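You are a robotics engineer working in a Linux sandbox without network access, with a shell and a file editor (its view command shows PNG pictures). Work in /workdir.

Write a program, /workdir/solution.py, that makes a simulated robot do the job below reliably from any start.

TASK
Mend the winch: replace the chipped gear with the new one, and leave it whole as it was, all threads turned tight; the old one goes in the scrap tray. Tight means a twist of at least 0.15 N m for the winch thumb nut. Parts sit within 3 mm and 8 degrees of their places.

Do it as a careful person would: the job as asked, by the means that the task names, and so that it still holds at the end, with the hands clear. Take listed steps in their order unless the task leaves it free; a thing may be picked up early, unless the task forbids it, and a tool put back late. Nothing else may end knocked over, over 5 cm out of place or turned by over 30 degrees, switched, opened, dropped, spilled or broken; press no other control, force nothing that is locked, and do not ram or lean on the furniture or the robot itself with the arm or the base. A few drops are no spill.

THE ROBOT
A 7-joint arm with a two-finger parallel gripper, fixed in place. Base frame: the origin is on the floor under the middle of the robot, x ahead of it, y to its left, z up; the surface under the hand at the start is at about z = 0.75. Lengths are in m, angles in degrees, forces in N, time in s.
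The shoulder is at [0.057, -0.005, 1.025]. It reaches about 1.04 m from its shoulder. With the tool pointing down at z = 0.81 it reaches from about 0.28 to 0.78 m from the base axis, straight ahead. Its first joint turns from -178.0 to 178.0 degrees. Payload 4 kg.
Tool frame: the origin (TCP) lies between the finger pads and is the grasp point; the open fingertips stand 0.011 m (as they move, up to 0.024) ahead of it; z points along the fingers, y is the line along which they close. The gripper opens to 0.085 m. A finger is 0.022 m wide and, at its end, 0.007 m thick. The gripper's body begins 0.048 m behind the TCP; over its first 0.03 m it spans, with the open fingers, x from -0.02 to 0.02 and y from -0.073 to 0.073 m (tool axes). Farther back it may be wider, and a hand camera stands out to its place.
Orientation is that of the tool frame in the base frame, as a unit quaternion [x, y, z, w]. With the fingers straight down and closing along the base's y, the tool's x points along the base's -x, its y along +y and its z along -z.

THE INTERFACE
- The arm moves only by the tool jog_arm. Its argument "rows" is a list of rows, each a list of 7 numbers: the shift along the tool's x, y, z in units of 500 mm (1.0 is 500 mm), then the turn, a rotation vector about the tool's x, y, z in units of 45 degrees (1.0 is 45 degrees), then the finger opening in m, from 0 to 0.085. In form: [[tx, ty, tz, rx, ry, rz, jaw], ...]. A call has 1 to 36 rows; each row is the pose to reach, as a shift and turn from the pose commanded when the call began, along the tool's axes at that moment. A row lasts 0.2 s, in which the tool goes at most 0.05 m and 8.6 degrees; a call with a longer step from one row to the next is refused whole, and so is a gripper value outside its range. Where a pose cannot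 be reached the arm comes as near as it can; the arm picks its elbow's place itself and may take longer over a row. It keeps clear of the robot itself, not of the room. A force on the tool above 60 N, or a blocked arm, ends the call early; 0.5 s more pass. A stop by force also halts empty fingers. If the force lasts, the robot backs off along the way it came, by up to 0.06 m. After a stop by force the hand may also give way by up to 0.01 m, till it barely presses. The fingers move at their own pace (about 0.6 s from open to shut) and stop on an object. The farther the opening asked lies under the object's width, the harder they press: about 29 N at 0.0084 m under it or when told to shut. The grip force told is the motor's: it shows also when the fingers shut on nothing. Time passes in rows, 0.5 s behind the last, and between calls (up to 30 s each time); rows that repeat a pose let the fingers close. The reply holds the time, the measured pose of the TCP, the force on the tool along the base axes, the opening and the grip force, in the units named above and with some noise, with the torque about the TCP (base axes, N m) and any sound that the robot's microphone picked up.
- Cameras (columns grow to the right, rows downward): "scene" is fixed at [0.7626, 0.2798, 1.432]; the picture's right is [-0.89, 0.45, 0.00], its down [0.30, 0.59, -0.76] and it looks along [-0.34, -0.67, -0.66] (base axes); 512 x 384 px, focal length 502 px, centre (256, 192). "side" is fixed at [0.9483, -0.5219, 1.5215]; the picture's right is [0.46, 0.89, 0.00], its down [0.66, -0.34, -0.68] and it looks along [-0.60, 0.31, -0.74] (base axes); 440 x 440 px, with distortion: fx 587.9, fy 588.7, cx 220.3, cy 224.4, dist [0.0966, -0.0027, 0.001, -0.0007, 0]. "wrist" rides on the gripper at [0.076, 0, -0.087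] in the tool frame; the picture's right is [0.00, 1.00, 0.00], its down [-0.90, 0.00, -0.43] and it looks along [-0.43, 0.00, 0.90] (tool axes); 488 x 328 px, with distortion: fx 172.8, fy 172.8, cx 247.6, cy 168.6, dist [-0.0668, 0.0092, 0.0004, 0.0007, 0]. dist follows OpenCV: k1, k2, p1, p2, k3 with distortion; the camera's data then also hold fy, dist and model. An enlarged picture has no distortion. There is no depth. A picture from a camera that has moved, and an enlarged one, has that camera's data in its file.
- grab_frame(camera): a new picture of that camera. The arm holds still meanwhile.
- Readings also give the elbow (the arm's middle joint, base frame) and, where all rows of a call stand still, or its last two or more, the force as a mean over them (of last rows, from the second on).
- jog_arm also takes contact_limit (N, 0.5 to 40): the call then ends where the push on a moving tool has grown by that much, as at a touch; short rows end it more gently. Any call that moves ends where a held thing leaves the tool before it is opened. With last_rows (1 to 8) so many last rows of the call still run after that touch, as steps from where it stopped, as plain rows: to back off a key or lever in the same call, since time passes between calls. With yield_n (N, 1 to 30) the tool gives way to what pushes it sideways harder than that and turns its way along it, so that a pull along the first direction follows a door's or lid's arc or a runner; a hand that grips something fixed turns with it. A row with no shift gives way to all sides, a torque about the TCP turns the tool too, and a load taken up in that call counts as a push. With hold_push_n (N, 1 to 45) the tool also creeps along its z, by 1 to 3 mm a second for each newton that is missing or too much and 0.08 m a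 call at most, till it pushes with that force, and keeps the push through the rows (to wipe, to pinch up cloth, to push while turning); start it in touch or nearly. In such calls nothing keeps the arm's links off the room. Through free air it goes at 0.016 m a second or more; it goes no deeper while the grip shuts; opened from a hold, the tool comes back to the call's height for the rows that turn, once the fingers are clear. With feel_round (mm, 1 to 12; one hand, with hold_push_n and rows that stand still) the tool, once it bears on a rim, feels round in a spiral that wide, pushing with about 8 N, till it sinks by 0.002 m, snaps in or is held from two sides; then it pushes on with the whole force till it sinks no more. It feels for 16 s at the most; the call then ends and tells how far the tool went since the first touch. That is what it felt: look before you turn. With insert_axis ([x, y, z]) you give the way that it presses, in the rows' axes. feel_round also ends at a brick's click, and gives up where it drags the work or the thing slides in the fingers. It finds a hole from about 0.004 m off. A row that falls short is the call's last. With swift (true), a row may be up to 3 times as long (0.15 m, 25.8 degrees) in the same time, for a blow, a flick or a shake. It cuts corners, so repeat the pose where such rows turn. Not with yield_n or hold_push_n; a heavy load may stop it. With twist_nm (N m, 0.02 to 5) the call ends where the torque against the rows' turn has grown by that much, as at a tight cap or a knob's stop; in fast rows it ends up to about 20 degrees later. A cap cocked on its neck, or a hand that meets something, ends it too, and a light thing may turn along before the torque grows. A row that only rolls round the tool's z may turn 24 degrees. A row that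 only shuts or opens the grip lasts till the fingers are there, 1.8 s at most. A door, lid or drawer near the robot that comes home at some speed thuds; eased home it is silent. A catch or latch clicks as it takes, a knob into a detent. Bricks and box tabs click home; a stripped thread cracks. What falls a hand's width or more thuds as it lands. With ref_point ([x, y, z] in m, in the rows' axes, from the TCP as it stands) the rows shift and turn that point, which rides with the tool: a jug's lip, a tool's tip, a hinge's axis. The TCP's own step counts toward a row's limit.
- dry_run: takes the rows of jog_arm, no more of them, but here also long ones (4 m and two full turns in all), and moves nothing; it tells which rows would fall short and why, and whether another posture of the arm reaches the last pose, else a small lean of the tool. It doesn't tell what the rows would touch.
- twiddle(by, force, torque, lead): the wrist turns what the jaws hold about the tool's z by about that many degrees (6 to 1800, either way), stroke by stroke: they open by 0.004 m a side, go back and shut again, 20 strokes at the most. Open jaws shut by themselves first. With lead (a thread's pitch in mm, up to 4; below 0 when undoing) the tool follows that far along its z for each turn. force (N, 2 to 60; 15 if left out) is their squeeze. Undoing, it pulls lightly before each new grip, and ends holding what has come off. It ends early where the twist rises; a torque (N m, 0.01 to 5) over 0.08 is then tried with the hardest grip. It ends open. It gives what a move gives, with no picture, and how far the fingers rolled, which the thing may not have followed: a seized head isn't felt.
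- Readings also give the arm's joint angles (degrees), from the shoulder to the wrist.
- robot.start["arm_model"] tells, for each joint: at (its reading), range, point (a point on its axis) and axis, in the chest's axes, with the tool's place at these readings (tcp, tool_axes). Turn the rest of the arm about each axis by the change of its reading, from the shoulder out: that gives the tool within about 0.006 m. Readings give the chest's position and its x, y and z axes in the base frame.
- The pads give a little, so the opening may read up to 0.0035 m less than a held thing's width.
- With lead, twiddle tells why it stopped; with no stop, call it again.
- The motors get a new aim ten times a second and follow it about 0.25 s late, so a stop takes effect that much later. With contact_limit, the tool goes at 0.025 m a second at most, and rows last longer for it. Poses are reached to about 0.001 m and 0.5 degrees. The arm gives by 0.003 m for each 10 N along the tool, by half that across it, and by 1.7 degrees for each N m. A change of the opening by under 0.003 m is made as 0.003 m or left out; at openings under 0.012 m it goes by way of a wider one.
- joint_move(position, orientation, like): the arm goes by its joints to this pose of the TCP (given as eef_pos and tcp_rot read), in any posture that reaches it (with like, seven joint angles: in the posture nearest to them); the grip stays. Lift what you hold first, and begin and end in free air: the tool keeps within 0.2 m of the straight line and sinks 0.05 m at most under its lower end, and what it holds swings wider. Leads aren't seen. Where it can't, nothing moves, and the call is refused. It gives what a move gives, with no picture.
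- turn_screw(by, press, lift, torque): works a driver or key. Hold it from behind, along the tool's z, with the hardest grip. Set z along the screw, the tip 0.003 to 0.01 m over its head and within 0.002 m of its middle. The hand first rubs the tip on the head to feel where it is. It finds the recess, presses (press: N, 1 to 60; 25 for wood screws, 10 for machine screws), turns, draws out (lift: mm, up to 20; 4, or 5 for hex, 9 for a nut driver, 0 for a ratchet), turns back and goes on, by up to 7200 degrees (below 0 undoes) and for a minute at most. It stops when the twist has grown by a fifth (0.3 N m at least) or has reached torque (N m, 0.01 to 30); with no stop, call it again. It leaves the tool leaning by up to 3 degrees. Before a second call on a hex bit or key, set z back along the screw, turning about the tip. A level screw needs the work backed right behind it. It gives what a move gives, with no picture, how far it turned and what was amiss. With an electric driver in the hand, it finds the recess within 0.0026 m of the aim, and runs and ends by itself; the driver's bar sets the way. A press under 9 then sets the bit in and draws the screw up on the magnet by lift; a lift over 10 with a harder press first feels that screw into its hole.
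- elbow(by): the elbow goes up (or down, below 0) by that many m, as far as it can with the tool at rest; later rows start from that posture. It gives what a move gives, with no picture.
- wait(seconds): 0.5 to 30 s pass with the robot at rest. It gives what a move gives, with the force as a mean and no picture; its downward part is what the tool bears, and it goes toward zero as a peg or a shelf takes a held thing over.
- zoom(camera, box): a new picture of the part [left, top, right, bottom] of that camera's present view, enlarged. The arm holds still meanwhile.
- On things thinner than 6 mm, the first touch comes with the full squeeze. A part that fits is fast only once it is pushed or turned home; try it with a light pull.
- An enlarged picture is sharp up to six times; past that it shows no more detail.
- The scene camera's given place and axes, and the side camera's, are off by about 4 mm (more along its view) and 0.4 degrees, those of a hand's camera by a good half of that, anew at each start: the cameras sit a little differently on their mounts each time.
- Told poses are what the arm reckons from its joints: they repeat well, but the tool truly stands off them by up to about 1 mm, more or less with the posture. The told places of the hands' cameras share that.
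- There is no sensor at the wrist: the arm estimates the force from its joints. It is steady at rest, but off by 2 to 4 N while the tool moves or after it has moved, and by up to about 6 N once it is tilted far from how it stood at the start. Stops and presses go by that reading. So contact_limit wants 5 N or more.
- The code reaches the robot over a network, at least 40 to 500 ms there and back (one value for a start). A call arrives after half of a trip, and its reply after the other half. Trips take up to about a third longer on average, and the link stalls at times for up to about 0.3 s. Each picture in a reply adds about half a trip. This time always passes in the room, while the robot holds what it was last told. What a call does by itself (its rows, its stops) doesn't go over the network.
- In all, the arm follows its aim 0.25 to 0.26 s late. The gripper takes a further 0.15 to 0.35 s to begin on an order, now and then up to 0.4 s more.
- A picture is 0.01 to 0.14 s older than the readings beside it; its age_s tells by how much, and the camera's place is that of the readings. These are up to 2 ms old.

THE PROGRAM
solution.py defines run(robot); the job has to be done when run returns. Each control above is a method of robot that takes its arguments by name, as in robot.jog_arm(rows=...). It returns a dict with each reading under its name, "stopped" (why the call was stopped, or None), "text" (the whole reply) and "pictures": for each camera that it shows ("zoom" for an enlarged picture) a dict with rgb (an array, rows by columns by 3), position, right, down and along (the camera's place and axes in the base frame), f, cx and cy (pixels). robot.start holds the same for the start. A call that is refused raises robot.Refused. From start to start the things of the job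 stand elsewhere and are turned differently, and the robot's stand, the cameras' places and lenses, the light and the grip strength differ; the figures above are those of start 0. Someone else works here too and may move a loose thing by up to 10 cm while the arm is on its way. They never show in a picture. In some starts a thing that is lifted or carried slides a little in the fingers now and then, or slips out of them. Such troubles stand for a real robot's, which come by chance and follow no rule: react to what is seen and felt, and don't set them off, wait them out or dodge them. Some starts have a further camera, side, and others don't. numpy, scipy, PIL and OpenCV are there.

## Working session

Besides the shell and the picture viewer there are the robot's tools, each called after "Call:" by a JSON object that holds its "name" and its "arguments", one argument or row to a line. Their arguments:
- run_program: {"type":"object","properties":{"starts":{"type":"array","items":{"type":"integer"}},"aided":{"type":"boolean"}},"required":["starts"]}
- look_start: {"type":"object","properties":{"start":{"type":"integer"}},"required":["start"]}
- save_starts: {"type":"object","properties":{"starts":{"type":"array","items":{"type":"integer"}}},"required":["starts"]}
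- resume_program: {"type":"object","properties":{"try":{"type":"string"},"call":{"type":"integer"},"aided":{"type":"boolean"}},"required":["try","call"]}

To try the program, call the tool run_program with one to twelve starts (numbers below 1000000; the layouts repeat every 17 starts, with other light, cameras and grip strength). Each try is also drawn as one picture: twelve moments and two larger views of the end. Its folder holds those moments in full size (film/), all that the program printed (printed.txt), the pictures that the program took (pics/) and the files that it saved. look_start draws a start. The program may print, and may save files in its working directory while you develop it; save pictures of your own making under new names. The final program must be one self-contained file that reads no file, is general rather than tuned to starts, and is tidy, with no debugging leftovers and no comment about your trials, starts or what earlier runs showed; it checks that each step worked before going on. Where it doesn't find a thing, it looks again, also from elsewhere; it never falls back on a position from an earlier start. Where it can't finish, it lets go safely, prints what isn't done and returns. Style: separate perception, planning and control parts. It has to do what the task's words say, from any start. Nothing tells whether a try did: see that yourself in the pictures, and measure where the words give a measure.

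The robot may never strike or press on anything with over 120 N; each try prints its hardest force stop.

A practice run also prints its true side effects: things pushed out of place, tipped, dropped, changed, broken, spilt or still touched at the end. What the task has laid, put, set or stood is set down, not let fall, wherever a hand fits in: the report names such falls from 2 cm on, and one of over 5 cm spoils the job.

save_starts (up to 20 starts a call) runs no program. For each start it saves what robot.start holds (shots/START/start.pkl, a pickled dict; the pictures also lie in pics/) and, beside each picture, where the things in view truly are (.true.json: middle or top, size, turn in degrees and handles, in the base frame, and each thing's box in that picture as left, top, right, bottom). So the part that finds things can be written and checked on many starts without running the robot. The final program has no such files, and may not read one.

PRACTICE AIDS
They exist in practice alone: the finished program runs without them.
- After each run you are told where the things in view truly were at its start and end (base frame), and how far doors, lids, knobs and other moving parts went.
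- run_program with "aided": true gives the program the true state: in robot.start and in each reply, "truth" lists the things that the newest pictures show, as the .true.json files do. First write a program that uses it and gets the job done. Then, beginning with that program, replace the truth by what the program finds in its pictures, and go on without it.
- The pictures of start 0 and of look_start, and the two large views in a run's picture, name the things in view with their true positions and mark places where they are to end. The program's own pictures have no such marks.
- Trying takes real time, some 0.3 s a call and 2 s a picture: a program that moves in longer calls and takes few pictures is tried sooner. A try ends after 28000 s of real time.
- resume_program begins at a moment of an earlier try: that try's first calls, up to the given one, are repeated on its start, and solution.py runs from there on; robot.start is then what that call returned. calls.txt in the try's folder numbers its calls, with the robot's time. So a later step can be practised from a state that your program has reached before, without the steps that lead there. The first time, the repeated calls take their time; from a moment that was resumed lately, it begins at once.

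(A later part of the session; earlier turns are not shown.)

```bash
cd /workdir && cat dev/src/c_perception.py
```

```text
# ===================================================================================== perception

# Colour: (hue, how far off the hue may be, least saturation)
HUES = {"red": (357, 13, 0.33), "orange": (21, 9, 0.42), "yellow": (50, 12, 0.48),
        "green": (128, 32, 0.24), "blue": (219, 13, 0.33)}
LABELS = {colour: number for number, colour in enumerate([None, *HUES, "white"])}

# How far a fit may stray from its guess, as (x, y, z, turns about x, y, z).
STANDING = np.array([3, 3, 0.02, 0.01, 0.01, 3])
ON_A_PIN = np.array([0.3, 0.3, 3, 0.01, 0.01, 3])
IN_THE_HAND = np.array([3, 0.5, 3, 0.3, 4, 3])
NEARLY_KNOWN = np.array([1.5, 1.5, 0.3, 0.01, 0.01, 0.5])
LEVEL = np.array([5, 5, 5, 0.05, 0.05, 3])
CAMERA_MOUNT = np.array([2, 2, 2, 0.25, 0.25, 0.25])


def camera_pose(picture):
    axes = np.array([picture["right"], picture["down"], picture["along"]]).T
    return Pose(np.array(picture["position"]) * 1000, Rotation.from_matrix(axes).as_matrix())


def lens_matrix(picture):
    return np.array([[picture["f"], 0, picture["cx"] - 0.5],
                     [0, picture.get("fy", picture["f"]), picture["cy"] - 0.5], [0, 0, 1]])


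class View:
    """A picture with its camera. blockers are the (shape, pose) pairs that ride in front of it."""

    def __init__(self, picture, correction=Pose()):
        lens = lens_matrix(picture)
        self.rgb = np.ascontiguousarray(picture["rgb"], np.uint8)
        if picture.get("dist") is not None:
            self.rgb = cv2.undistort(self.rgb, lens, np.array(picture["dist"], float))
        self.focal, self.centre = lens.diagonal()[:2], lens[:2, 2]
        self.size = np.array(self.rgb.shape[1::-1])
        self.told = camera_pose(picture)
        self.pose = self.told * correction
        self.hand, self.blockers = None, []

    def from_hand(self):
        """The same view with the hand's frame as the outer frame."""
        view, back = copy.copy(self), self.hand.inv()
        view.pose, view.hand = back * self.pose, Pose()
        view.blockers = [(shape, back * pose) for shape, pose in self.blockers]
        return view

    def project(self, points):
        local = self.pose.inv()(points)
        return local[..., :2] / np.maximum(local[..., 2:], 1) * self.focal + self.centre

    def contains(self, pixels, margin=0):
        return ((pixels >= margin) & (pixels <= self.size - 1 - margin)).all(-1)

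    def ray(self, pixel):
        return self.pose.R @ np.r_[(pixel - self.centre) / self.focal, 1]

    def hit(self, pixel, height):
        """Where a pixel's ray meets a level plane."""
        ray = self.ray(pixel)
        return self.pose.p + ray * (height - self.pose.p[2]) / min(ray[2], -1e-3)

    def scale(self, point):
        """Pixels to the mm at a point."""
        return self.focal[0] / max(self.pose.inv()(point)[2], 1)

    @cached_property
    def smooth(self):
        return cv2.GaussianBlur(self.rgb.astype(np.float32), (0, 0), 0.8)

    @cached_property
    def labels(self):
        """The colour of each pixel. White is what is pale, and bluer than the bench around it."""
        hue, saturation, value = cv2.split(cv2.cvtColor(self.smooth / 255, cv2.COLOR_RGB2HSV))
        labels = np.zeros(hue.shape, np.uint8)
        reach = int(np.clip(40 * self.scale(self.hit(self.centre, BENCH_Z)), 9, 151)) | 1
        blue = self.smooth[..., 2]
        around = cv2.morphologyEx(blue, cv2.MORPH_OPEN, np.ones((reach, reach), np.uint8))
        around = np.maximum(around, cv2.blur(around, (reach, reach)))
        labels[(saturation < 0.22) & (blue > 1.22 * around + 5)] = LABELS["white"]
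        for colour, (middle, spread, least) in HUES.items():
            labels[(np.abs(wrap(hue - middle)) < spread) & (saturation > least) & (value > 0.1)] = LABELS[colour]
        return labels

    def blobs(self, colour):
        """Patches of a colour, as (middle, area in pixels)."""
        mask = (self.labels == LABELS[colour]).astype(np.uint8)
        mask = cv2.morphologyEx(mask, cv2.MORPH_CLOSE, np.ones((3, 3), np.uint8))
        _, _, stats, middles = cv2.connectedComponentsWithStats(mask)
        return list(zip(middles[1:], stats[1:, cv2.CC_STAT_AREA]))

    def paint(self, canvas, corners, value, origin=0):
        hull = cv2.convexHull(np.clip(self.project(corners) - origin, -9e3, 9e3).astype(np.float32))
        cv2.fillConvexPoly(canvas, np.round(hull * 16).astype(np.int32), value, shift=4)

    def covered(self, solids, floor):
        """The pixels in which the hand or the solids may cover what lies at a height."""
        canvas = np.zeros(self.size[::-1], np.uint8)
        for shape, pose in [*self.blockers, *solids]:
            for corners in (pose(slab.corners) for slab in shape.slabs):
                if floor + 5 < corners[:, 2].max() and corners[:, 2].min() < self.pose.p[2] - 15:
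                    self.paint(canvas, corners, 1)
        return canvas > 0

    def overlap(self, shape, pose, covered):
        """How well the shape's colours match the picture (0 to 1), and the share of it in sight."""
        pixels = self.project(pose(shape.corners))
        margin = 0.15 * np.ptp(pixels, axis=0).min() + 2
        wanted = np.array([pixels.min(0) - margin, pixels.max(0) + margin])
        (left, top), (right, bottom) = window = np.clip(wanted, 0, self.size).astype(int)
        if right - left < 3 or bottom - top < 3:
            return 0.0, 0.0
        canvas = np.zeros((bottom - top, right - left), np.uint8)
        for slab in sorted(shape.slabs, key=lambda slab: pose(slab.corners)[:, 2].mean()):
            self.paint(canvas, pose(slab.corners), LABELS[slab.colour], window[0])
        seen = ~covered[top:bottom, left:right]
        expected, found = canvas[seen], self.labels[top:bottom, left:right][seen]
        matches = [np.sum((expected == label) & (found == label)) / max(np.sum((expected == label) | (found == label)), 1)
                   for label in {LABELS[slab.colour] for slab in shape.slabs if slab.colour}]
        in_frame = canvas.size / np.prod(wanted[1] - wanted[0])
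        return np.mean(matches), in_frame * np.count_nonzero(expected) / max(np.count_nonzero(canvas), 1)

    @cached_property
    def contrast(self):
        """The picture on a scale where a step tells the ratio of two colours."""
        levels = np.log(self.smooth + 20)
        return levels - 0.4 * levels.mean(2, keepdims=True)

    def visible_edges(self, shape, pose, solids):
        """The shape's edge points that are in sight, and the direction across each in the picture."""
        points, directions = pose(shape.edges[0]), shape.edges[1] @ pose.R.T
        shown = self.contains(self.project(points), 3)
        for solid, place in [(shape, pose), *self.blockers, *solids]:
            shown[shown] = ~solid.hides(place.inv()(points[shown]), place.inv()(self.pose.p))
        points = points[shown]
        along = self.project(points + 0.1 * directions[shown]) - self.project(points)
        along /= np.linalg.norm(along, axis=1, keepdims=True) + 1e-9
        return points, along[:, ::-1] * [1, -1]

    def slopes(self, blur):
        """Structure tensor (xx, xy, yy) of the picture, scaled to tell the height of a step."""
        image = cv2.GaussianBlur(self.contrast, (0, 0), blur)
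        down, right = (2.5 * blur * slope for slope in np.gradient(image, axis=(0, 1)))
        return np.stack([(right * right).sum(2), (right * down).sum(2), (down * down).sum(2)], -1)

    def nearest_edges(self, pixels, normals, reach):
        """For the best edge along each normal: how far off it lies in pixels, how clear it is (0 to
        1) and how far its step is one of brightness (-1 to 1)."""
        steps = span(reach + 1.5, 0.5)
        spots = (pixels[:, None] + steps[:, None] * normals[:, None]).astype(np.float32)
        profile = cv2.remap(self.smooth, spots[..., 0], spots[..., 1], cv2.INTER_CUBIC,
                            borderMode=cv2.BORDER_REPLICATE)
        rises = (profile[:, 2:] - profile[:, :-2]) / (profile.mean(1, keepdims=True) + 20)
        slope = np.linalg.norm(rises - 0.4 * rises.mean(2, keepdims=True), axis=2)
        before, here, after, steps = slope[:, :-2], slope[:, 1:-1], slope[:, 2:], steps[2:-2]
        merit = (here >= before) * (here > after) * np.minimum(here, 0.25) * np.exp(-(steps / reach) ** 2)
        best = np.arange(len(merit)), merit.argmax(1)
        bend = np.minimum(before[best] - 2 * here[best] + after[best], -1e-6)
        clarity = (merit[best] > 0) * np.clip((here[best] - 0.015) / 0.06, 0, 1)
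        offsets = (steps[best[1]] + 0.25 * (before[best] - after[best]) / bend) * (clarity > 0)
        return offsets, clarity, np.tanh(8 * rises[:, 1:-1][best].mean(1))


def best_by_edges(view, shape, poses, shifts, solids=()):
    """Of the poses, each tried at all the shifts, the one whose edges show best."""
    slopes = view.slopes(max(1.0, 0.45 * view.scale(poses[0].p)))
    best = (-1.0, poses[0])
    for pose in poses:
        points, normals = view.visible_edges(shape, pose, solids)
        if len(points) < 20:
            continue
        stride = 1 + len(points) // 400
        x, y = normals[::stride].T
        pixels = np.clip(np.round(view.project(points[::stride] + shifts[:, None])), 0, view.size - 1).astype(int)
        xx, xy, yy = np.moveaxis(slopes[pixels[..., 1], pixels[..., 0]], -1, 0)
        across = np.maximum(xx * x * x + 2 * xy * x * y + yy * y * y, 0)
        scores = np.clip(np.sqrt(across) - np.sqrt(np.maximum(xx + yy - across, 0)), 0, 0.25).mean(1)
        if scores.max() > best[0]:
            best = (scores.max(), pose.moved(shifts[scores.argmax()]))
    return best[1]


def fit_edges(views, shape, guess, slack, solids=(), mount_slack=np.full(6, 1e-4)):
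    """Least-squares fit of a shape to the edges in the views. Gives its pose, the share of its
    edges that were found, and the correction of the camera's mount. The last unknown of the fit is
    how far bright things bleed into dark ones."""
    change, prior = np.zeros(13), np.diag(1 / np.r_[slack, mount_slack, 0.5] ** 2)
    pose, correction, views = guess, Pose(), [(copy.copy(view), view.pose) for view in views]
    for reach_mm in (1.2, 1.2, 0.8, 0.6, 0.5):
        normal, pull, found = prior.copy(), -prior @ change, [np.zeros(1)]
        for view, told in views:
            view.pose = told * correction
            points, normals = view.visible_edges(shape, pose, solids)
            if len(points) < 20:
                continue
            reach = max(reach_mm * view.scale(pose.p), 1.5)
            offsets, clarity, bright = view.nearest_edges(view.project(points), normals, reach)
            offsets -= bright * change[12]
            local = view.pose.inv()(points)
            flat = normals * view.focal / local[:, 2:]
            rates = np.c_[flat, -(flat * local[:, :2]).sum(1) / local[:, 2]]
            outer = rates @ view.pose.R.T
            rows = np.c_[outer, np.radians(np.cross(points - pose.p, outer)),
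                         -rates, -np.radians(np.cross(local, rates)), bright]
            weights = 0.5 * clarity / (1 + (offsets / (0.4 * reach)) ** 2)
            normal += rows.T @ (rows * weights[:, None])
            pull += rows.T @ (offsets * weights)
            found.append((clarity > 0.2) & (np.abs(offsets) < 0.6 * reach))
        change += np.linalg.solve(normal, pull)
        pose, correction = guess.moved(change[:3], change[3:6]), Pose().moved(change[6:9], change[9:12])
    return pose, np.concatenate(found).mean(), correction


def climb(score, pose, moves, scales):
    """Improves a pose by trying each move (shift and turn) both ways, in ever smaller steps."""
    best = score(pose)
    for scale in scales:
        for _ in range(6):
            before = best
            for move, sign in itertools.product(moves, (scale, -scale)):
                other = pose.moved(sign * move[:3], sign * move[3:])
                value = score(other)
                if value > best:
                    best, pose = value, other
            if best == before:
                break
    return best, pose


def colour_score(views, shape, solids, floor):
    """A function that tells how well a pose of the shape matches the colours in the views."""
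    covered = [view.covered(solids, floor) for view in views]

    def score(pose):
        matches, shares = np.array([view.overlap(shape, pose, mask) for view, mask in zip(views, covered)]).T
        return matches @ shares / max(shares.sum(), 0.5)
    return score


def find_standing(views, shape, centre, solids=(), round_one=False):
    """Where the shape may stand upright around a point, by its colours: (match, pose), best first."""
    floor = centre[2]
    score = colour_score(views, shape, solids, floor)
    moves = np.eye(6)[[0, 1] if round_one else [0, 1, 5]]
    footprint = cv2.contourArea(shape.slabs[0].outline.astype(np.float32))
    found, tried = [], []
    for view in views:
        for middle, area in view.blobs(shape.colour):
            place = Pose(view.hit(middle, floor + shape.height / 2)).at_height(floor)
            if (not 0.2 < area / view.scale(place.p) ** 2 / footprint < 4 or np.linalg.norm(place.p[:2] - centre[:2]) > 380
                    or any(np.linalg.norm(place.p - other) < 8 for other in tried)):
                continue
            tried.append(place.p)
            guess = max((place.moved(turn=UP * yaw) for yaw in range(0, 1 if round_one else 360, 10)), key=score)
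            if score(guess) > 0.12:
                found.append(climb(score, guess, moves, (8, 4, 2, 1)))
    found.sort(key=lambda item: -item[0])
    return [item for number, item in enumerate(found)
            if all(np.linalg.norm(item[1].p - other.p) > 15 for _, other in found[:number])]


def find_whole_winch(view):
    """The best (match, pose) of the whole winch in a view, by way of its two nuts."""
    score = colour_score([view], WHOLE_WINCH, (), BENCH_Z)
    nuts = [view.hit(middle, BENCH_Z + NUT_Z + 10) for middle, area in view.blobs(NUT.colour) if area > 12]
    guesses = [Pose.upright((one + other) / 2, bearing(one - other)).at_height(BENCH_Z)
               for one, other in itertools.permutations(nuts, 2)
               if abs(np.linalg.norm(one - other) - np.ptp(STUDS_X)) < 20]
    return climb(score, max(guesses, key=score), np.eye(6)[[0, 1, 5]], (4, 2, 1)) if guesses else (0.0, None)


def yaw_choices(shape, pose, unknown):
    """The turns of a part about its own axis that are worth trying."""
    if shape is BAR and unknown:
        turns = np.r_[span(4, 0.8), span(4, 0.8) + 180]
    elif shape in (BAR, FRAME, WHOLE_WINCH):
        turns = span(2.4 if unknown else 0.8, 0.8)
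    else:
        turns = {GEAR: span(7.5, 2.5), DRUM: span(7, 2.3), MOTOR: span(18, 3)}.get(shape, [0])
    return [pose * Pose.upright((0, 0, 0), turn) for turn in turns]


def with_pinion_phase(view, shape, pose, solids):
    """A gear's wheel looks the same tooth after tooth; its pinion tells which tooth is which."""
    if shape is not GEAR:
        return pose
    turns = [pose * Pose.upright((0, 0, 0), turn) for turn in np.arange(-90, 90, 360 / WHEEL_TEETH)]
    return best_by_edges(view, Shape([GEAR.slabs[1], GEAR.slabs[2]]), turns, np.zeros((1, 3)), solids)


def pinpoint(view, shape, guess, solids, slack=STANDING, reach=(7, 7, 0)):
    """The exact pose of an upright thing near a guess, and the share of its edges that show."""
    shifts = lattice(span(reach[0], 1), span(reach[1], 1), span(reach[2], 2))
    pose = best_by_edges(view, shape, yaw_choices(shape, guess, reach[0] > 2), shifts, solids)
    pose = with_pinion_phase(view, shape, fit_edges([view], shape, pose, slack, solids)[0], solids)
    return fit_edges([view], shape, pose, slack, solids)[:2]


def measure_grip(view, shape, guess):
    """How a part sits in the hand, and the share of its edges that show."""
    view, pivot = view.from_hand(), Pose(UP * -18)
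    pitches = [pivot.moved(turn=(0, pitch, 0)) * pivot.inv() * guess for pitch in span(21, 3)]
    poses = [pose for pitched in pitches for pose in yaw_choices(shape, pitched, False)]
    fits = []
    for pose in (guess, best_by_edges(view, shape, poses, lattice(span(7, 1), [0], np.arange(-10, 5, 1.5)))):
        pose = fit_edges([view], shape, pose, IN_THE_HAND)[0]
        fits.append(fit_edges([view], shape, pose, IN_THE_HAND)[:2])
    return max(fits, key=lambda fit: fit[1])


def bench_tones(view, points):
    """Warmth, greenness and log brightness of the picture at the points; nan where they are hidden."""
    pixels = view.project(points)
    columns, rows = np.moveaxis(np.clip(np.round(pixels), 0, view.size - 1).astype(int), -1, 0)
    red, green, blue = np.moveaxis(view.smooth[rows, columns], -1, 0)
    total = red + green + blue + 1
    tones = np.stack([(red - blue) / total, (2 * green - red - blue) / total, np.log(total)], -1)
    tones[~view.contains(pixels, 2) | view.covered((), points[..., 2].min())[rows, columns]] = np.nan
    return tones


def bare_bench(views, points, sample):
    """Which of the points some view shows to be bare bench, as it looks at most sample points."""
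    bare = np.zeros(points.shape[:-1], bool)
    for view in views:
        reference = bench_tones(view, sample)
        if np.isfinite(reference[:, 0]).sum() > 20:
            off = np.nan_to_num(bench_tones(view, points) - np.nanmedian(reference, axis=0), nan=9)
            bare |= ((off > [-0.03, -0.035, -0.8]) & (off < [0.07, 0.035, 0.4])).all(-1)
    return bare


class HandCamera:
    """Takes enlarged pictures from the hand and knows how the camera truly sits on it."""

    def __init__(self, robot, arm):
        self.robot, self.arm = robot, arm
        self.frame = robot.start["pictures"]["wrist"]
        self.size = np.array(self.frame["rgb"].shape[1::-1], float)
        self.mount = arm.pose.inv() * camera_pose(self.frame)
        self.correction = Pose()

    def look(self, points=None, margin=10):
        """A view that just holds the points and a margin in mm; with none, all there is to see."""
        middle, size = self.size / 2, self.size
        if points is not None:
            local = (self.arm.pose * self.mount).inv()(points)
            local[:, 2] = np.maximum(local[:, 2], 0.6 * np.linalg.norm(local[:, :2], axis=1))
            pixels = cv2.projectPoints(local, np.zeros(3), np.zeros(3), lens_matrix(self.frame),
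                                       np.array(self.frame.get("dist", np.zeros(5)), float))[0][:, 0]
            extent = np.ptp(pixels, axis=0) + 2 * margin * self.frame["f"] / local[:, 2].mean()
            size = self.size * np.clip((extent / self.size).max(), 1 / 6, 1)
            middle = np.clip((pixels.min(0) + pixels.max(0)) / 2, size / 2, self.size - size / 2)
        reply = self.robot.zoom(camera="wrist", box=np.r_[middle - size / 2, middle + size / 2].tolist())
        view = View(reply["pictures"]["zoom"], self.correction)
        view.hand = view.told * self.mount.inv()
        view.blockers = [(hand_shape(round(self.arm.opening)), view.hand)]
        return view

    def calibrate(self, views, winch):
        """Finds the mount's error from views of the whole winch, all round and from two heights.
        Gives the winch's pose and the share of its edges that show."""
        apart = [pinpoint(view, WHOLE_WINCH, winch, (), LEVEL, (9, 9, 4))[0] for view in views]
        winch = Pose.upright(np.mean([pose.p for pose in apart], axis=0),
                             winch.yaw + np.mean([wrap(pose.yaw - winch.yaw) for pose in apart]))
        shifts = [(winch.p - pose.p) @ view.pose.R for pose, view in zip(apart, views)]
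        rest = Pose(np.mean(shifts, axis=0))
        for _ in range(2):
            self.correction = self.correction * rest
            for view in views:
                view.pose = view.told * self.correction
            winch, share, rest = fit_edges(views, WHOLE_WINCH, winch, LEVEL, mount_slack=CAMERA_MOUNT)
        self.correction = self.correction * rest
        print('   calib', self.correction.p, turn_vector(self.correction.R), winch.p, winch.yaw, winch.lean, share)
        return winch, share

    def raise_by(self, height):
        """Moves the camera along the hand, the one error that views from all round cannot show."""
        self.correction = self.correction.moved(self.mount.R.T @ UP * height)
```

```bash
cd /workdir && cat dev/src/d_planning.py dev/src/z_footer.py
```

```text
# ======================================================================================= planning

CARRY_HEIGHT = 116.0  # whatever travels stays this far over the bench
CLUTTER_HEIGHT = 110.0  # taken for everything on the bench that is not known
REACH = (330.0, 735.0)  # from the robot's axis, with the hand pointing down
WRIST_RANGE = 150.0
JAW_CLEARANCE = 14.0


def wrist_angle(hand):
    """About what the last joint reads at a pose of the hand."""
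    return wrap(hand.yaw - bearing(hand.p))


def within_reach(point, spare=0.0):
    distance = np.linalg.norm(point[:2])
    return np.r_[point[:2] * np.clip(distance, REACH[0] + spare, REACH[1] - spare) / distance, point[2]]


class Bench:
    """What is known to be where."""

    CELL, HALF = 2.0, 340.0

    def __init__(self):
        self.z = BENCH_Z
        self.winch, self.tray = Thing("winch", FRAME), Thing("scrap tray", TRAY)
        self.motor = Thing("motor pinion", MOTOR, (MOTOR_X, DECK_Z))
        self.nuts = [Thing("thumb nut", NUT, (x, NUT_Z), STUD_TIP_Z, 25.7, 27.3) for x in STUDS_X]
        self.bar = Thing("bridge bar", BAR, (0, BAR_Z), STUD_TIP_Z, 20.0, 26.0)
        self.drum = Thing("drum gear", DRUM, (DRUM_X, DECK_Z), SHAFT_TIP_Z, 23.8, 44.0)
        self.old, self.new = (Thing(name, GEAR, (GEAR_X, DECK_Z), SHAFT_TIP_Z, 11.8, 44.5)
                              for name in ("chipped gear", "new gear"))
        self.loose = [self.tray, self.new, self.old, self.drum, self.bar, *self.nuts]
        self.held = None
        self.origin = self.clutter = None

    def seat(self, part):
        return self.winch.pose * part.seat

    def set_whole_winch(self, pose):
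        self.winch.pose, self.z = pose, pose.p[2]
        for part in (self.motor, self.old, self.drum, self.bar, *self.nuts):
            part.pose, part.mounted = self.seat(part), True

    def solids(self, *but):
        return [(thing.shape, thing.pose) for thing in (self.winch, self.motor, *self.loose)
                if thing.pose is not None and thing is not self.held and thing not in but]

    def around_winch(self):
        """Points on the bench close around the winch."""
        return self.winch.pose(np.vstack([trace(rectangle(168 + gap, 72 + gap), 0, 8)[0] for gap in (60, 110, 160)]))

    def cells(self, points):
        count = int(2 * self.HALF / self.CELL)
        return np.clip(np.round((points[..., :2] - self.origin) / self.CELL), 0, count - 1).astype(int)

    def heights(self, solids):
        """How high the solids stand over each cell of the bench."""
        heights = np.zeros((int(2 * self.HALF / self.CELL),) * 2, np.float32)
        slabs = [pose(slab.corners) for shape, pose in solids for slab in shape.slabs]
        for corners in sorted(slabs, key=lambda corners: corners[:, 2].max()):
            hull = cv2.convexHull(self.cells(corners)[:, ::-1].astype(np.int32))
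            cv2.fillConvexPoly(heights, hull, float(corners[:, 2].max() - self.z))
        return heights

    def map_clutter(self, views):
        """Marks all that is neither bare bench nor a known thing, the bench's edge included."""
        self.origin = self.winch.pose.p[:2] - self.HALF
        known = ndimage.binary_dilation(self.heights(self.solids()) > 0, iterations=9)
        cells = np.moveaxis(np.indices(known.shape), 0, -1)
        points = np.dstack([self.origin + cells * self.CELL, np.full(known.shape, self.z)])
        free = known | bare_bench(views, points, self.around_winch())
        free = ndimage.binary_opening(~ndimage.binary_opening(~free, np.ones((2, 2))), iterations=4)
        regions = ndimage.label(free)[0]
        self.clutter = regions != regions[tuple(self.cells(self.winch.pose.p))]


class Room:
    """Tells how much room there is, sideways, around points over the bench."""

    LEVEL = 6.0

    def __init__(self, bench, *but):
        self.bench = bench
        heights = np.maximum(bench.heights(bench.solids(*but)), bench.clutter * CLUTTER_HEIGHT)
        self.gaps = np.stack([ndimage.distance_transform_edt(heights <= level + 0.5) * bench.CELL
                              for level in np.arange(0, CLUTTER_HEIGHT, self.LEVEL)]
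                             + [np.full(heights.shape, 99.0)])

    def gap(self, points):
        """The least gap over the last axis of the points."""
        cells = self.bench.cells(points)
        levels = np.clip((points[..., 2] - self.bench.z - 2) // self.LEVEL, 0, len(self.gaps) - 1).astype(int)
        return self.gaps[levels, cells[..., 0], cells[..., 1]].min(-1)


def hand_skin(part):
    skin = np.vstack([hand_shape(round(part.width + JAW_CLEARANCE)).skin, CAMERA_HOUSING.skin])
    return skin[skin[:, 2] < 100]


def work_yaw(winch):
    """The hand's yaw for work on the winch: along it, the way round that suits the wrist."""
    return min((winch.yaw, winch.yaw + 180), key=lambda yaw: abs(wrist_angle(Pose.upright(winch.p, yaw))))


def plan_grasp(bench, part):
    """The hand's pose for taking an upright part."""
    place, winch = part.pose(UP * part.grip_z), bench.winch.pose
    if part.mounted:
        return Pose.upright(place, work_yaw(winch))
    room, skin = Room(bench, part), hand_skin(part)
    yaws = part.pose.yaw + np.array([0, 180]) if part.shape is BAR else work_yaw(winch) + np.arange(0, 360, 15)

    def merit(hand):
        at_seat = winch.yaw + hand.yaw - part.pose.yaw if part.shape is BAR else work_yaw(winch)
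        strain = max(abs(wrist_angle(hand)), abs(wrist_angle(Pose.upright(winch.p, at_seat))))
        return (min(room.gap(hand(skin)), 20) - 0.02 * abs(wrap(hand.yaw - work_yaw(winch)))
                - 2 * max(strain - WRIST_RANGE, 0))
    return max((Pose.upright(place, yaw) for yaw in yaws), key=merit)


def plan_parking(bench, part, grip):
    """Where to stand a held part: clear of everything, near the winch, with room for the hand."""
    room, winch = Room(bench), bench.winch.pose
    spots = winch(lattice(span(260, 13), span(260, 13), [0]))
    distances = np.linalg.norm(spots[:, :2], axis=1)
    spots = spots[(distances > REACH[0]) & (distances < REACH[1]) & (room.gap(spots[:, None]) > 20)]
    foot = part.shape.skin[::3] * [1, 1, 0]
    choices = []
    for turn in range(-180, 180, 30):
        standing = Pose.upright((0, 0, 0), work_yaw(winch) + turn + grip.yaw)
        hand = standing * grip.inv()
        gaps = np.minimum(room.gap(spots[:, None] + standing(foot)), 45)
        hand_gaps = np.minimum(room.gap(spots[:, None] + hand(hand_skin(part)[::3])), 25)
        strain = np.abs(wrap(hand.yaw - bearing(spots.T)))
        merits = (gaps + hand_gaps - 0.12 * np.linalg.norm(spots - winch.p, axis=1) - 0.02 * abs(turn)
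                  - 1000 * ((np.minimum(gaps, hand_gaps) < 8) | (strain > WRIST_RANGE)))
        choices += [(merit, Pose(spot, standing.R)) for merit, spot in zip(merits, spots) if merit > -500]
    return max(choices, key=lambda choice: choice[0])[1] if choices else None


def meshing_turn(gear, first_tooth, teeth, driver):
    """The least turn of a gear that brings a gap to the facing tooth of the pinion that drives it."""
    toward = bearing(gear.p - driver.p)
    tooth = wrap(driver.yaw - toward, 360 / PINION_TEETH)
    wanted = toward + 180 - tooth * PINION_TEETH / teeth + 180 / teeth
    return wrap(wanted - gear.yaw - first_tooth, 360 / teeth)


def plan_seating(bench, part, grip):
    """The pose that a held part is to have on the winch."""
    seat = bench.seat(part)
    if part.shape is BAR:
        return seat
    pose = Pose.upright(seat.p, work_yaw(bench.winch.pose) + grip.yaw)
    if part.shape is GEAR:
        return pose.moved(turn=UP * meshing_turn(pose, WHEEL_FIRST_TOOTH, WHEEL_TEETH, bench.motor.pose))
    if part.shape is DRUM:
        return pose.moved(turn=UP * meshing_turn(pose, 0, DRUM_TEETH, bench.new.pose))
    return pose


def views_all_round(centre, first_yaw):
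    """Four poses of the hand, a quarter turn apart, from which the camera looks down at a point."""
    centre = within_reach(centre, 20)
    hands = [Pose.upright(centre, first_yaw + turn) * Pose([-20, 0, 0]) for turn in (0, 90, 180, 270)]
    spare = max(0, max(abs(wrist_angle(hand)) for hand in hands) - WRIST_RANGE)
    if spare:
        return views_all_round(centre, first_yaw + 10)
    return sorted(hands, key=wrist_angle)



# ---- development logging
import pickle as _pickle, traceback as _tb
class _Rec:
    def __init__(s, robot):
        s._r = robot; s.start = robot.start; s.Refused = robot.Refused; s._f = open('log.pkl', 'wb'); s._n = 0
        _pickle.dump(('start', {}, robot.start), s._f)
    def __getattr__(s, name):
        def call(**kw):
            r = getattr(s._r, name)(**kw); s._n += 1
            _pickle.dump((name, kw, r), s._f); s._f.flush()
            if r.get('stopped') and not {'contact_limit','feel_round','by'} & set(kw) or 'left' in (r.get('stopped') or '') or r.get('sound') or 'heard' in r['text']:
                print('   ! call', s._n, name, r.get('stopped'), r.get('sound'))
            return r
        return call
_run = run
def run(robot):
    np.set_printoptions(suppress=True, precision=2)
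    import io, contextlib
    buf = io.StringIO()
    with contextlib.redirect_stdout(buf):
        try: _run(_Rec(robot))
        except Exception: print(_tb.format_exc())
    open('full.txt', 'w').write(buf.getvalue())
    print('\n'.join(l for l in buf.getvalue().splitlines() if not l.startswith(('   ', 'Done')) or l.startswith(('   !', '    '))))
```

```bash
cd /workdir && cat dev/src/e_control.py
```

```text
# ======================================================================================== control

class Trouble(Exception):
    """A step has not worked. It may be tried again after a fresh look."""


class Arm:
    """Moves the hand. Every move is reckoned from the measured pose."""

    FLIP = np.array([1.0, -1.0, -1.0])  # between the hand's axes and the tool's

    def __init__(self, robot):
        self.robot, self.reading = robot, robot.start
        self.jaw = min(self.opening, 85.0)
        self.load_width = None

    @property
    def pose(self):
        axes = Rotation.from_quat(self.reading["tcp_rot"]).as_matrix() * self.FLIP
        return Pose(np.array(self.reading["eef_pos"]) * 1000, axes)

    @property
    def opening(self):
        return self.reading["opening"] * 1000

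    @property
    def wrist(self):
        joint = self.reading["joint angles"][6]
        return joint + wrap(wrist_angle(self.pose) - joint)

    def _jog(self, steps, **options):
        """Runs (shift, turn) steps given in the hand's axes. True if nothing stopped them."""
        rows = [[*(self.FLIP * shift / 500).tolist(), *(self.FLIP * turn / 45).tolist(), self.jaw / 1000]
                for shift, turn in steps]
        self.reading = self.robot.jog_arm(rows=rows, **options)
        if self.load_width and self.opening < self.load_width - 4.5:
            self.load_width = None
            raise Trouble("the part has slipped out of the fingers")
        return not self.reading["stopped"]

    def _glide(self, target, step, **options):
        while True:
            start = self.pose
            shift, lean = target.p - start.p, target.lean - start.lean
            turn = wrap(bearing(target.p) - bearing(start.p)) + wrist_angle(target) - self.wrist
            count = int(max(np.linalg.norm(shift) / step, (abs(turn) + np.linalg.norm(lean)) / 8)) + 1
            shares = np.arange(1, min(count, 36 if abs(turn) < 150 else 18) + 1) / count
            path = [start.inv() * Pose.upright(start.p + share * shift, start.yaw + share * turn)
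                    * Pose().moved(turn=start.lean + share * lean) for share in shares]
            if not self._jog([(pose.p, turn_vector(pose.R)) for pose in path], **options):
                return False
            if len(shares) == count:
                return True

    def go(self, target, step=40.0):
        if not self._glide(target, step):
            raise Trouble(f"the arm was stopped: {self.reading['stopped']}")

    def settle(self, target, point=(0, 0, 0)):
        """Goes to a pose, and tries on till a point of the hand is as near its place as it gets."""
        self.go(target, 15)
        for enough in np.arange(0.3, 0.9, 0.1):
            here = self.pose
            if np.abs(turn_vector(here.R.T @ target.R)).max() > 0.6:
                self.go(target)
                continue
            error = target(point) - here(point)
            if np.linalg.norm(error[:2]) < enough and abs(error[2]) < 1:
                return
            self.go(here.moved(error))
        if np.linalg.norm(self.pose.p - target.p) > 3:
            raise Trouble("the arm cannot reach the pose")

    def feel(self, height, step=2.0, limit=7.0, sure=0.0):
        """Goes straight up or down to a height unless the hand meets something. A stop farther from
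        it than sure has to repeat itself to count. Gives the distance that is left."""
        left = np.inf
        while not self._glide(self.pose.at_height(height), step, contact_limit=limit):
            before, left = left, abs(self.pose.p[2] - height)
            if left < sure or before - left < 0.7:
                return left
        return 0.0

    def press(self, height, beyond=9.0):
        """Lowers the hand till it bears on something. Gives how far above a height that is."""
        self.feel(height - beyond, sure=beyond + 1.2)
        return self.pose.p[2] - height

    def nudge(self, rise):
        """Asks for a short move up or down, so that the arm's give limits the force. Gives how far
        the hand has followed."""
        before = self.pose
        self.go(before.moved(UP * rise), 2)
        return self.pose.p[2] - before.p[2]

    def feel_for_hole(self):
        """Feels round with a part that bears on the tip of its pin, and lets it sink."""
        self._jog([(0 * UP, 0 * UP)] * 2, hold_push_n=6, feel_round=2.5)

    def set_jaw(self, opening):
        self.jaw, self.load_width = opening, None
        self._jog([(0 * UP, 0 * UP)])

    def roll(self, angle, jaw, step=23.0, **options):
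        """Sets the fingers, then turns the hand about its own axis."""
        angles = np.linspace(0, angle, int(abs(angle) / step) + 2)
        self.jaw = jaw
        return self._jog([(0 * UP, UP * angle) for angle in angles], **options)

    def twist_tight(self, torque):
        """Turns a nut home with the wrist. True once it resists with the torque."""
        self.reading = self.robot.twiddle(by=240, force=30, torque=torque, lead=THREAD_PITCH)
        self.jaw = min(self.opening, 85.0)
        return "rose to the torque" in (self.reading["stopped"] or "")


class Job:
    """The repair, step by step."""

    TRIES = 3
    STROKE = 2 * WRIST_RANGE
    TIGHT = 0.2  # N m, a third more than is asked for

    def __init__(self, robot):
        self.robot, self.arm, self.bench = robot, Arm(robot), Bench()
        self.camera = HandCamera(robot, self.arm)
        self.grip = None  # the held part's pose in the hand

    def steps(self):
        bench = self.bench
        return [("find the winch", self.find_winch), ("look over the bench", self.survey),
                *((f"take off the {part.name}", self.park, part) for part in (*bench.nuts, bench.bar, bench.drum)),
                ("put the chipped gear in the scrap tray", self.scrap),
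                *((f"fit the {part.name}", self.fit, part) for part in (bench.new, bench.drum, bench.bar)),
                *((f"screw the {nut.name} on tight", self.screw_on, nut) for nut in bench.nuts)]

    def run(self):
        steps = self.steps()
        while steps and self.attempt(*steps[0]):
            steps.pop(0)
        self.withdraw()
        print("Not done: " + "; ".join(step[0] for step in steps) if steps else "The winch is mended.")

    def attempt(self, name, action, *parts):
        for tries in range(self.TRIES):
            try:
                if tries:
                    self.recover()
                action(*parts)
                print(f"Done: {name}")
                return True
            except (Trouble, self.robot.Refused) as trouble:
                print(f"Trouble while trying to {name}: {trouble}")
        return False

    def recover(self):
        lost = None
        if self.bench.held and not self.arm.load_width:
            lost, self.bench.held = self.bench.held, None
        self.rise()
        if lost:
            self.arm.jaw = 85
            seat = self.bench.seat(lost)
            self.hover(Pose.upright(seat(UP * lost.grip_z), work_yaw(self.bench.winch.pose)))
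            view = self.look(seat(lost.shape.corners), 20)
            pose, share = pinpoint(view, lost.shape, seat.moved(UP * 4), self.bench.solids(lost), ON_A_PIN, (0, 0, 6))
            print('   on pin?', pose.p - seat.p, share)
            if share > 0.7:
                lost.pose, lost.mounted = pose, True
                return
        if self.bench.clutter is not None:
            self.survey()

    def withdraw(self):
        """Sets down what is still held and takes the hand clear."""
        try:
            if self.bench.held and self.arm.load_width:
                self.rise()
                self.park(self.bench.held)
            self.arm.go(self.arm.pose.at_height(max(self.arm.pose.p[2], self.bench.z + 220)))
        except (Trouble, self.robot.Refused) as trouble:
            print(f"Trouble while taking the hand clear: {trouble}")

    # ------------------------------------------------------------------------------- getting about

    def travel_height(self, hand):
        lowest = -fingertip_depth(0)
        if self.bench.held:
            lowest = min(lowest, (Pose(R=hand.R) * self.grip)(self.bench.held.shape.corners)[:, 2].min())
        return self.bench.z + CARRY_HEIGHT - lowest

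    def rise(self):
        hand = self.arm.pose
        if hand.p[2] < self.travel_height(hand) - 2:
            self.arm.go(hand.at_height(self.travel_height(hand)), 25)

    def hover(self, hand):
        """Takes the hand to the travelling height over a pose."""
        self.rise()
        self.arm.go(hand.at_height(self.travel_height(hand)))

    # ------------------------------------------------------------------------------------- looking

    def look(self, points=None, margin=10):
        """A view from the hand, in which the held part counts as being in the way."""
        view = self.camera.look(points, margin)
        if self.bench.held:
            view.blockers.append((self.bench.held.shape, view.hand * self.grip))
        return view

    def sight_winch(self):
        """A rough pose of the winch, from the fixed cameras or from wherever the hand has to go."""
        def rounds():
            yield [View(picture) for picture in self.robot.start["pictures"].values()]
            start = self.arm.pose
            for swing in (0, -40, -80, 40, 80):
                hand = Pose.upright((0, 0, 0), bearing(start.p) + swing) * Pose([500, 0, BENCH_Z + 330])
                self.arm.go(hand)
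                yield [self.look(), View(self.robot.grab_frame(camera="scene")["pictures"]["scene"])]

        for views in rounds():
            match, pose = max(map(find_whole_winch, views), key=lambda item: item[0])
            if match > 0.3:
                self.arm.go(views_all_round(pose(UP * 210), pose.yaw)[0])
                match, pose = find_whole_winch(self.look())
                if match > 0.4:
                    return pose
        raise Trouble("the winch is nowhere to be seen")

    def find_winch(self):
        """Finds the winch, calibrates the hand camera on it and feels how high it stands."""
        winch, views = self.sight_winch(), []
        for height, order in ((270, 1), (135, -1)):
            for hand in views_all_round(winch(UP * height), winch.yaw)[::order]:
                self.arm.go(hand)
                views.append(self.look(winch(WHOLE_WINCH.corners), 12))
        winch, share = self.camera.calibrate(views, winch)
        if share < 0.45:
            raise Trouble("the winch does not show clearly")
        touching = Pose.upright(winch(UP * (NUT_Z + fingertip_depth(0))), work_yaw(winch))
        self.arm.jaw = 0
        self.arm.go(touching.moved(UP * 45))
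        self.arm.settle(touching.moved(UP * 10))
        error = self.arm.press(touching.p[2], 14)
        print('   touch',error)
        if abs(error) > 9:
            raise Trouble("the fingers did not meet the bar where it was seen")
        self.camera.raise_by(error)
        self.bench.set_whole_winch(winch.moved(UP * error))

    def survey(self):
        """Looks for everything that is off the winch, and maps the free parts of the bench."""
        bench, views = self.bench, []
        sought = [thing for thing in bench.loose if not thing.mounted and thing is not bench.held]
        if not bench.held:
            self.arm.jaw = 85
        for offset in ([0, 0, 210],):
            hands = views_all_round(bench.winch.pose(offset), bench.winch.pose.yaw)
            self.rise()
            for hand in hands if self.arm.wrist < 0 else hands[::-1]:
                self.arm.go(hand)
                views.append(self.look())
            missing = self.place_things(views[-4:], sought)
            if not missing:
                return bench.map_clutter(views)
            sought = missing
        raise Trouble("cannot see the " + " nor the ".join(thing.name for thing in sought))

    def place_things(self, views, things):
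        """Gives each of the things the nearest pose at which its like shows. Returns the rest."""
        bench, missing = self.bench, []
        for shape in dict.fromkeys(thing.shape for thing in things):
            alike = [thing for thing in things if thing.shape is shape]
            found = find_standing(views, shape, bench.winch.pose.at_height(bench.z).p, bench.solids(*things), shape in (NUT, GEAR, DRUM))
            print('   found',alike[0].name,[(round(float(m),2),*p.p[:2].round(0).tolist()) for m,p in found[:3]])
            poses = [pose for match, pose in found[:len(alike)] if match > (0.5 if shape is BAR else 0.6)]
            while alike and poses:
                thing, pose = min(itertools.product(alike, poses), key=lambda pair: np.linalg.norm(
                    pair[1].p - (pair[0].pose or bench.winch.pose).p))
                thing.pose = pose
                alike.remove(thing)
                poses.remove(pose)
            missing += alike
        return missing

    def locate_winch(self):
        """Measures the winch anew, since the arm's own errors change with its posture."""
        bench = self.bench
        view = self.look(bench.winch.pose(FRAME.corners), 5)
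        pose, share = pinpoint(view, FRAME, bench.winch.pose, bench.solids(bench.winch), NEARLY_KNOWN, (2, 2, 0))
        print('   winch',pose.p.round(2),round(pose.yaw,2),round(share,2))
        if share < 0.4:
            raise Trouble("the winch does not show clearly")
        bench.winch.pose = pose

    def locate(self, part):
        """Measures a part from over it."""
        view = self.look(part.pose(part.shape.corners), 12)
        reach = (2, 2, 0) if part.mounted else (7, 7, 0)
        pose, share = pinpoint(view, part.shape, part.pose, self.bench.solids(part), STANDING, reach)
        print('   locate',part.name,pose.p.round(2),round(pose.yaw,2),round(share,2))
        if share < 0.45:
            raise Trouble(f"the {part.name} is not where it was")
        part.pose = pose

    def check_grip(self):
        """Measures how the held part sits in the fingers now."""
        part = self.bench.held
        view = self.camera.look((self.arm.pose * self.grip)(part.shape.corners), 10)
        grip, share = measure_grip(view, part.shape, self.grip)
        print('   grip',part.name,self.grip.p.round(2),'->',grip.p.round(2),grip.lean.round(2),round(grip.yaw,2),round(share,2))
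        if share < 0.45:
            raise Trouble(f"the {part.name} does not show clearly in the fingers")
        self.grip = grip

    # ------------------------------------------------------------------------- taking and leaving

    def take(self, part):
        """Finds a part, takes it up, unscrewing it if need be, and lifts it clear."""
        bench, arm = self.bench, self.arm
        if bench.held is part:
            return
        arm.jaw = part.width + JAW_CLEARANCE
        self.hover(plan_grasp(bench, part))
        self.locate(part)
        hand = plan_grasp(bench, part)
        if abs(wrap(hand.yaw - arm.pose.yaw)) > 8:
            self.hover(hand)
        arm.settle(hand.at_height(arm.pose.p[2]))
        if arm.feel(hand.p[2] + 3, 5, 9) > 1:
            raise Trouble(f"something is in the way of the fingers at the {part.name}")
        arm.settle(hand)
        if part.shape is NUT and part.mounted:
            self.unscrew(part, hand.p)
        else:
            arm.set_jaw(0)
        if abs(arm.opening - part.width) > 3.5:
            arm.set_jaw(part.width + JAW_CLEARANCE)
            raise Trouble(f"the fingers did not close on the {part.name}")
        grip = arm.pose.inv() * part.pose
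        self.grip = Pose.upright(grip.p * [1, 0, 1], grip.yaw)
        bench.held, arm.load_width = part, part.width
        if part.mounted:
            part.mounted = False
            if arm.feel(bench.z + part.pin_z + 3 - self.grip.p[2], 5, 16) > 2:
                part.mounted = True
                arm.press(hand.p[2])
                self.let_go()
                raise Trouble(f"the {part.name} sticks on the winch")
        self.rise()

    def let_go(self):
        part = self.bench.held
        part.pose, self.bench.held = self.arm.pose * self.grip, None
        self.arm.set_jaw(part.width + JAW_CLEARANCE)

    def stand(self, pose):
        """From over it, stands the held part at a pose and lets go."""
        self.check_grip()
        hand = pose * self.grip.inv()
        self.hover(hand)
        gap = self.arm.feel(hand.p[2] + 8, 5, 9) or self.arm.press(hand.p[2])
        print('   gap',gap)
        if abs(gap) > 3:
            raise Trouble(f"the {self.bench.held.name} did not come to rest where it should")
        part = self.bench.held
        self.let_go()
        part.pose = Pose.upright(part.pose.at_height(pose.p[2]).p, part.pose.yaw)
        self.rise()

    def park(self, part):
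        self.take(part)
        spot = plan_parking(self.bench, part, self.grip)
        if spot is None:
            raise Trouble("there is no free place on the bench")
        self.hover(spot * self.grip.inv())
        self.stand(spot)

    def scrap(self):
        bench = self.bench
        self.take(bench.old)
        for _ in range(3):
            spot = Pose.upright(bench.tray.pose(UP * TRAY_FLOOR), self.arm.pose.yaw + self.grip.yaw)
            self.hover(spot * self.grip.inv())
            found = find_standing([self.look()], TRAY, bench.tray.pose.p, bench.solids(bench.tray))
            print('   tray',[(round(float(m),2),*p.p[:2].round(0).tolist()) for m,p in found[:3]])
            if not found or found[0][0] < 0.55:
                raise Trouble("the scrap tray is not where it was")
            moved, bench.tray.pose = np.linalg.norm(found[0][1].p - bench.tray.pose.p), found[0][1]
            if moved < 10:
                return self.stand(Pose(bench.tray.pose(UP * TRAY_FLOOR), spot.R))
        raise Trouble("the scrap tray does not stay put")

    # ------------------------------------------------------------------------- work on the winch

    def fit(self, part):
        """Puts a part over its pin and lowers it till it is seated or, a nut, meets the thread."""
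        bench, arm = self.bench, self.arm
        if part.shape is GEAR and bench.held is None:
            self.hover(Pose.upright(bench.seat(part).p, work_yaw(bench.winch.pose)))
            self.locate(bench.motor)
        self.take(part)
        rest = THREAD_TURNS * THREAD_PITCH if part.shape is NUT else 0
        clear = part.pin_z - part.seat.p[2] + 3
        for _ in range(3):
            self.hover(plan_seating(bench, part, self.grip) * self.grip.inv())
            self.locate_winch()
            self.check_grip()
            hand = plan_seating(bench, part, self.grip) * self.grip.inv()
            arm.settle(hand.moved(UP * clear), self.grip.p)
            print('   settled',(arm.pose*self.grip).p-bench.seat(part).p,(arm.pose*self.grip).lean,(arm.pose*self.grip).yaw-(hand*self.grip).yaw)
            gap = arm.press(hand.p[2] + rest)
            print('   gap',gap)
            if gap + rest > clear - 7:
                arm.feel_for_hole()
                gap = arm.press(hand.p[2] + rest)
                print('   gap after feeling',gap)
            if part.shape in (GEAR, DRUM) and 2 < gap < 12:
                gap = self.ease_into_mesh(hand)
                print('   gap after easing',gap)
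            if gap < 2:
                self.let_go()
                part.mounted = True
                part.pose = Pose.upright(bench.seat(part)(UP * rest), part.pose.yaw)
                if part.shape is not NUT:
                    self.rise()
                    self.locate(part)
                return
            arm.feel(hand.p[2] + clear, 5, 16)
        raise Trouble(f"the {part.name} does not go on")

    def ease_into_mesh(self, hand):
        """Turns a gear that rests on the teeth of its mate, pushing lightly, till it drops in."""
        self.arm.roll(16, 0, 1.5, hold_push_n=4)
        return self.arm.press(hand.p[2])

    def stroke(self, centre, angle):
        """Grips a nut at one end of the wrist's range and turns it; the fingers stay shut."""
        arm, start = self.arm, -np.sign(angle) * WRIST_RANGE
        hand = Pose.upright(centre, bearing(centre) + start)
        arm.roll(start - arm.wrist, NUT.radius * 2 + JAW_CLEARANCE)
        arm.go(hand)
        if not arm.roll(angle, 0) or abs(arm.opening - 2 * NUT.radius) > 3.5:
            arm.set_jaw(NUT.radius * 2 + JAW_CLEARANCE)
            raise Trouble("the fingers could not turn the nut")

    def unscrew(self, nut, centre):
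        """Turns a nut till a light pull shows it to be off the thread, and keeps hold of it."""
        arm, lead = self.arm, THREAD_PITCH * self.STROKE / 360
        left = THREAD_TURNS * THREAD_PITCH - (nut.pose.p[2] - self.bench.seat(nut).p[2])
        risen = 0.0
        for _ in range(int(max(left, 0) / lead) + 5):
            self.stroke(centre + UP * risen, self.STROKE)
            risen = min(risen + lead, left)
            if risen == left:
                went = arm.nudge(4)
                print('   pull',went,arm.reading['force'])
                if went > 2:
                    nut.pose = Pose(arm.pose.p - UP * nut.grip_z, nut.pose.R)
                    return
                arm.nudge(-4)
        arm.set_jaw(nut.width + JAW_CLEARANCE)
        raise Trouble("the nut does not come off")

    def screw_on(self, nut):
        bench, arm = self.bench, self.arm
        if not nut.mounted:
            self.fit(nut)
        centre = bench.seat(nut)(UP * nut.grip_z)
        arm.go(Pose.upright(centre + UP * THREAD_TURNS * THREAD_PITCH, arm.pose.yaw))
        for left in np.arange(THREAD_TURNS * 360, 0, -self.STROKE):
            self.stroke(centre + UP * (left / 360 * THREAD_PITCH - 0.4), -min(self.STROKE, left + 60))
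        arm.set_jaw(nut.width + JAW_CLEARANCE)
        arm.settle(Pose.upright(centre, bearing(centre) + 30))
        tight = arm.twist_tight(self.TIGHT)
        print('   twiddle',arm.reading['text'].split('chest axes')[1][53:].replace('\n','; '))
        nut.pose = bench.seat(nut)
        arm.set_jaw(nut.width + JAW_CLEARANCE)
        self.rise()
        if not tight:
            raise Trouble("the nut is not tight")


def run(robot):
    Job(robot).run()
```

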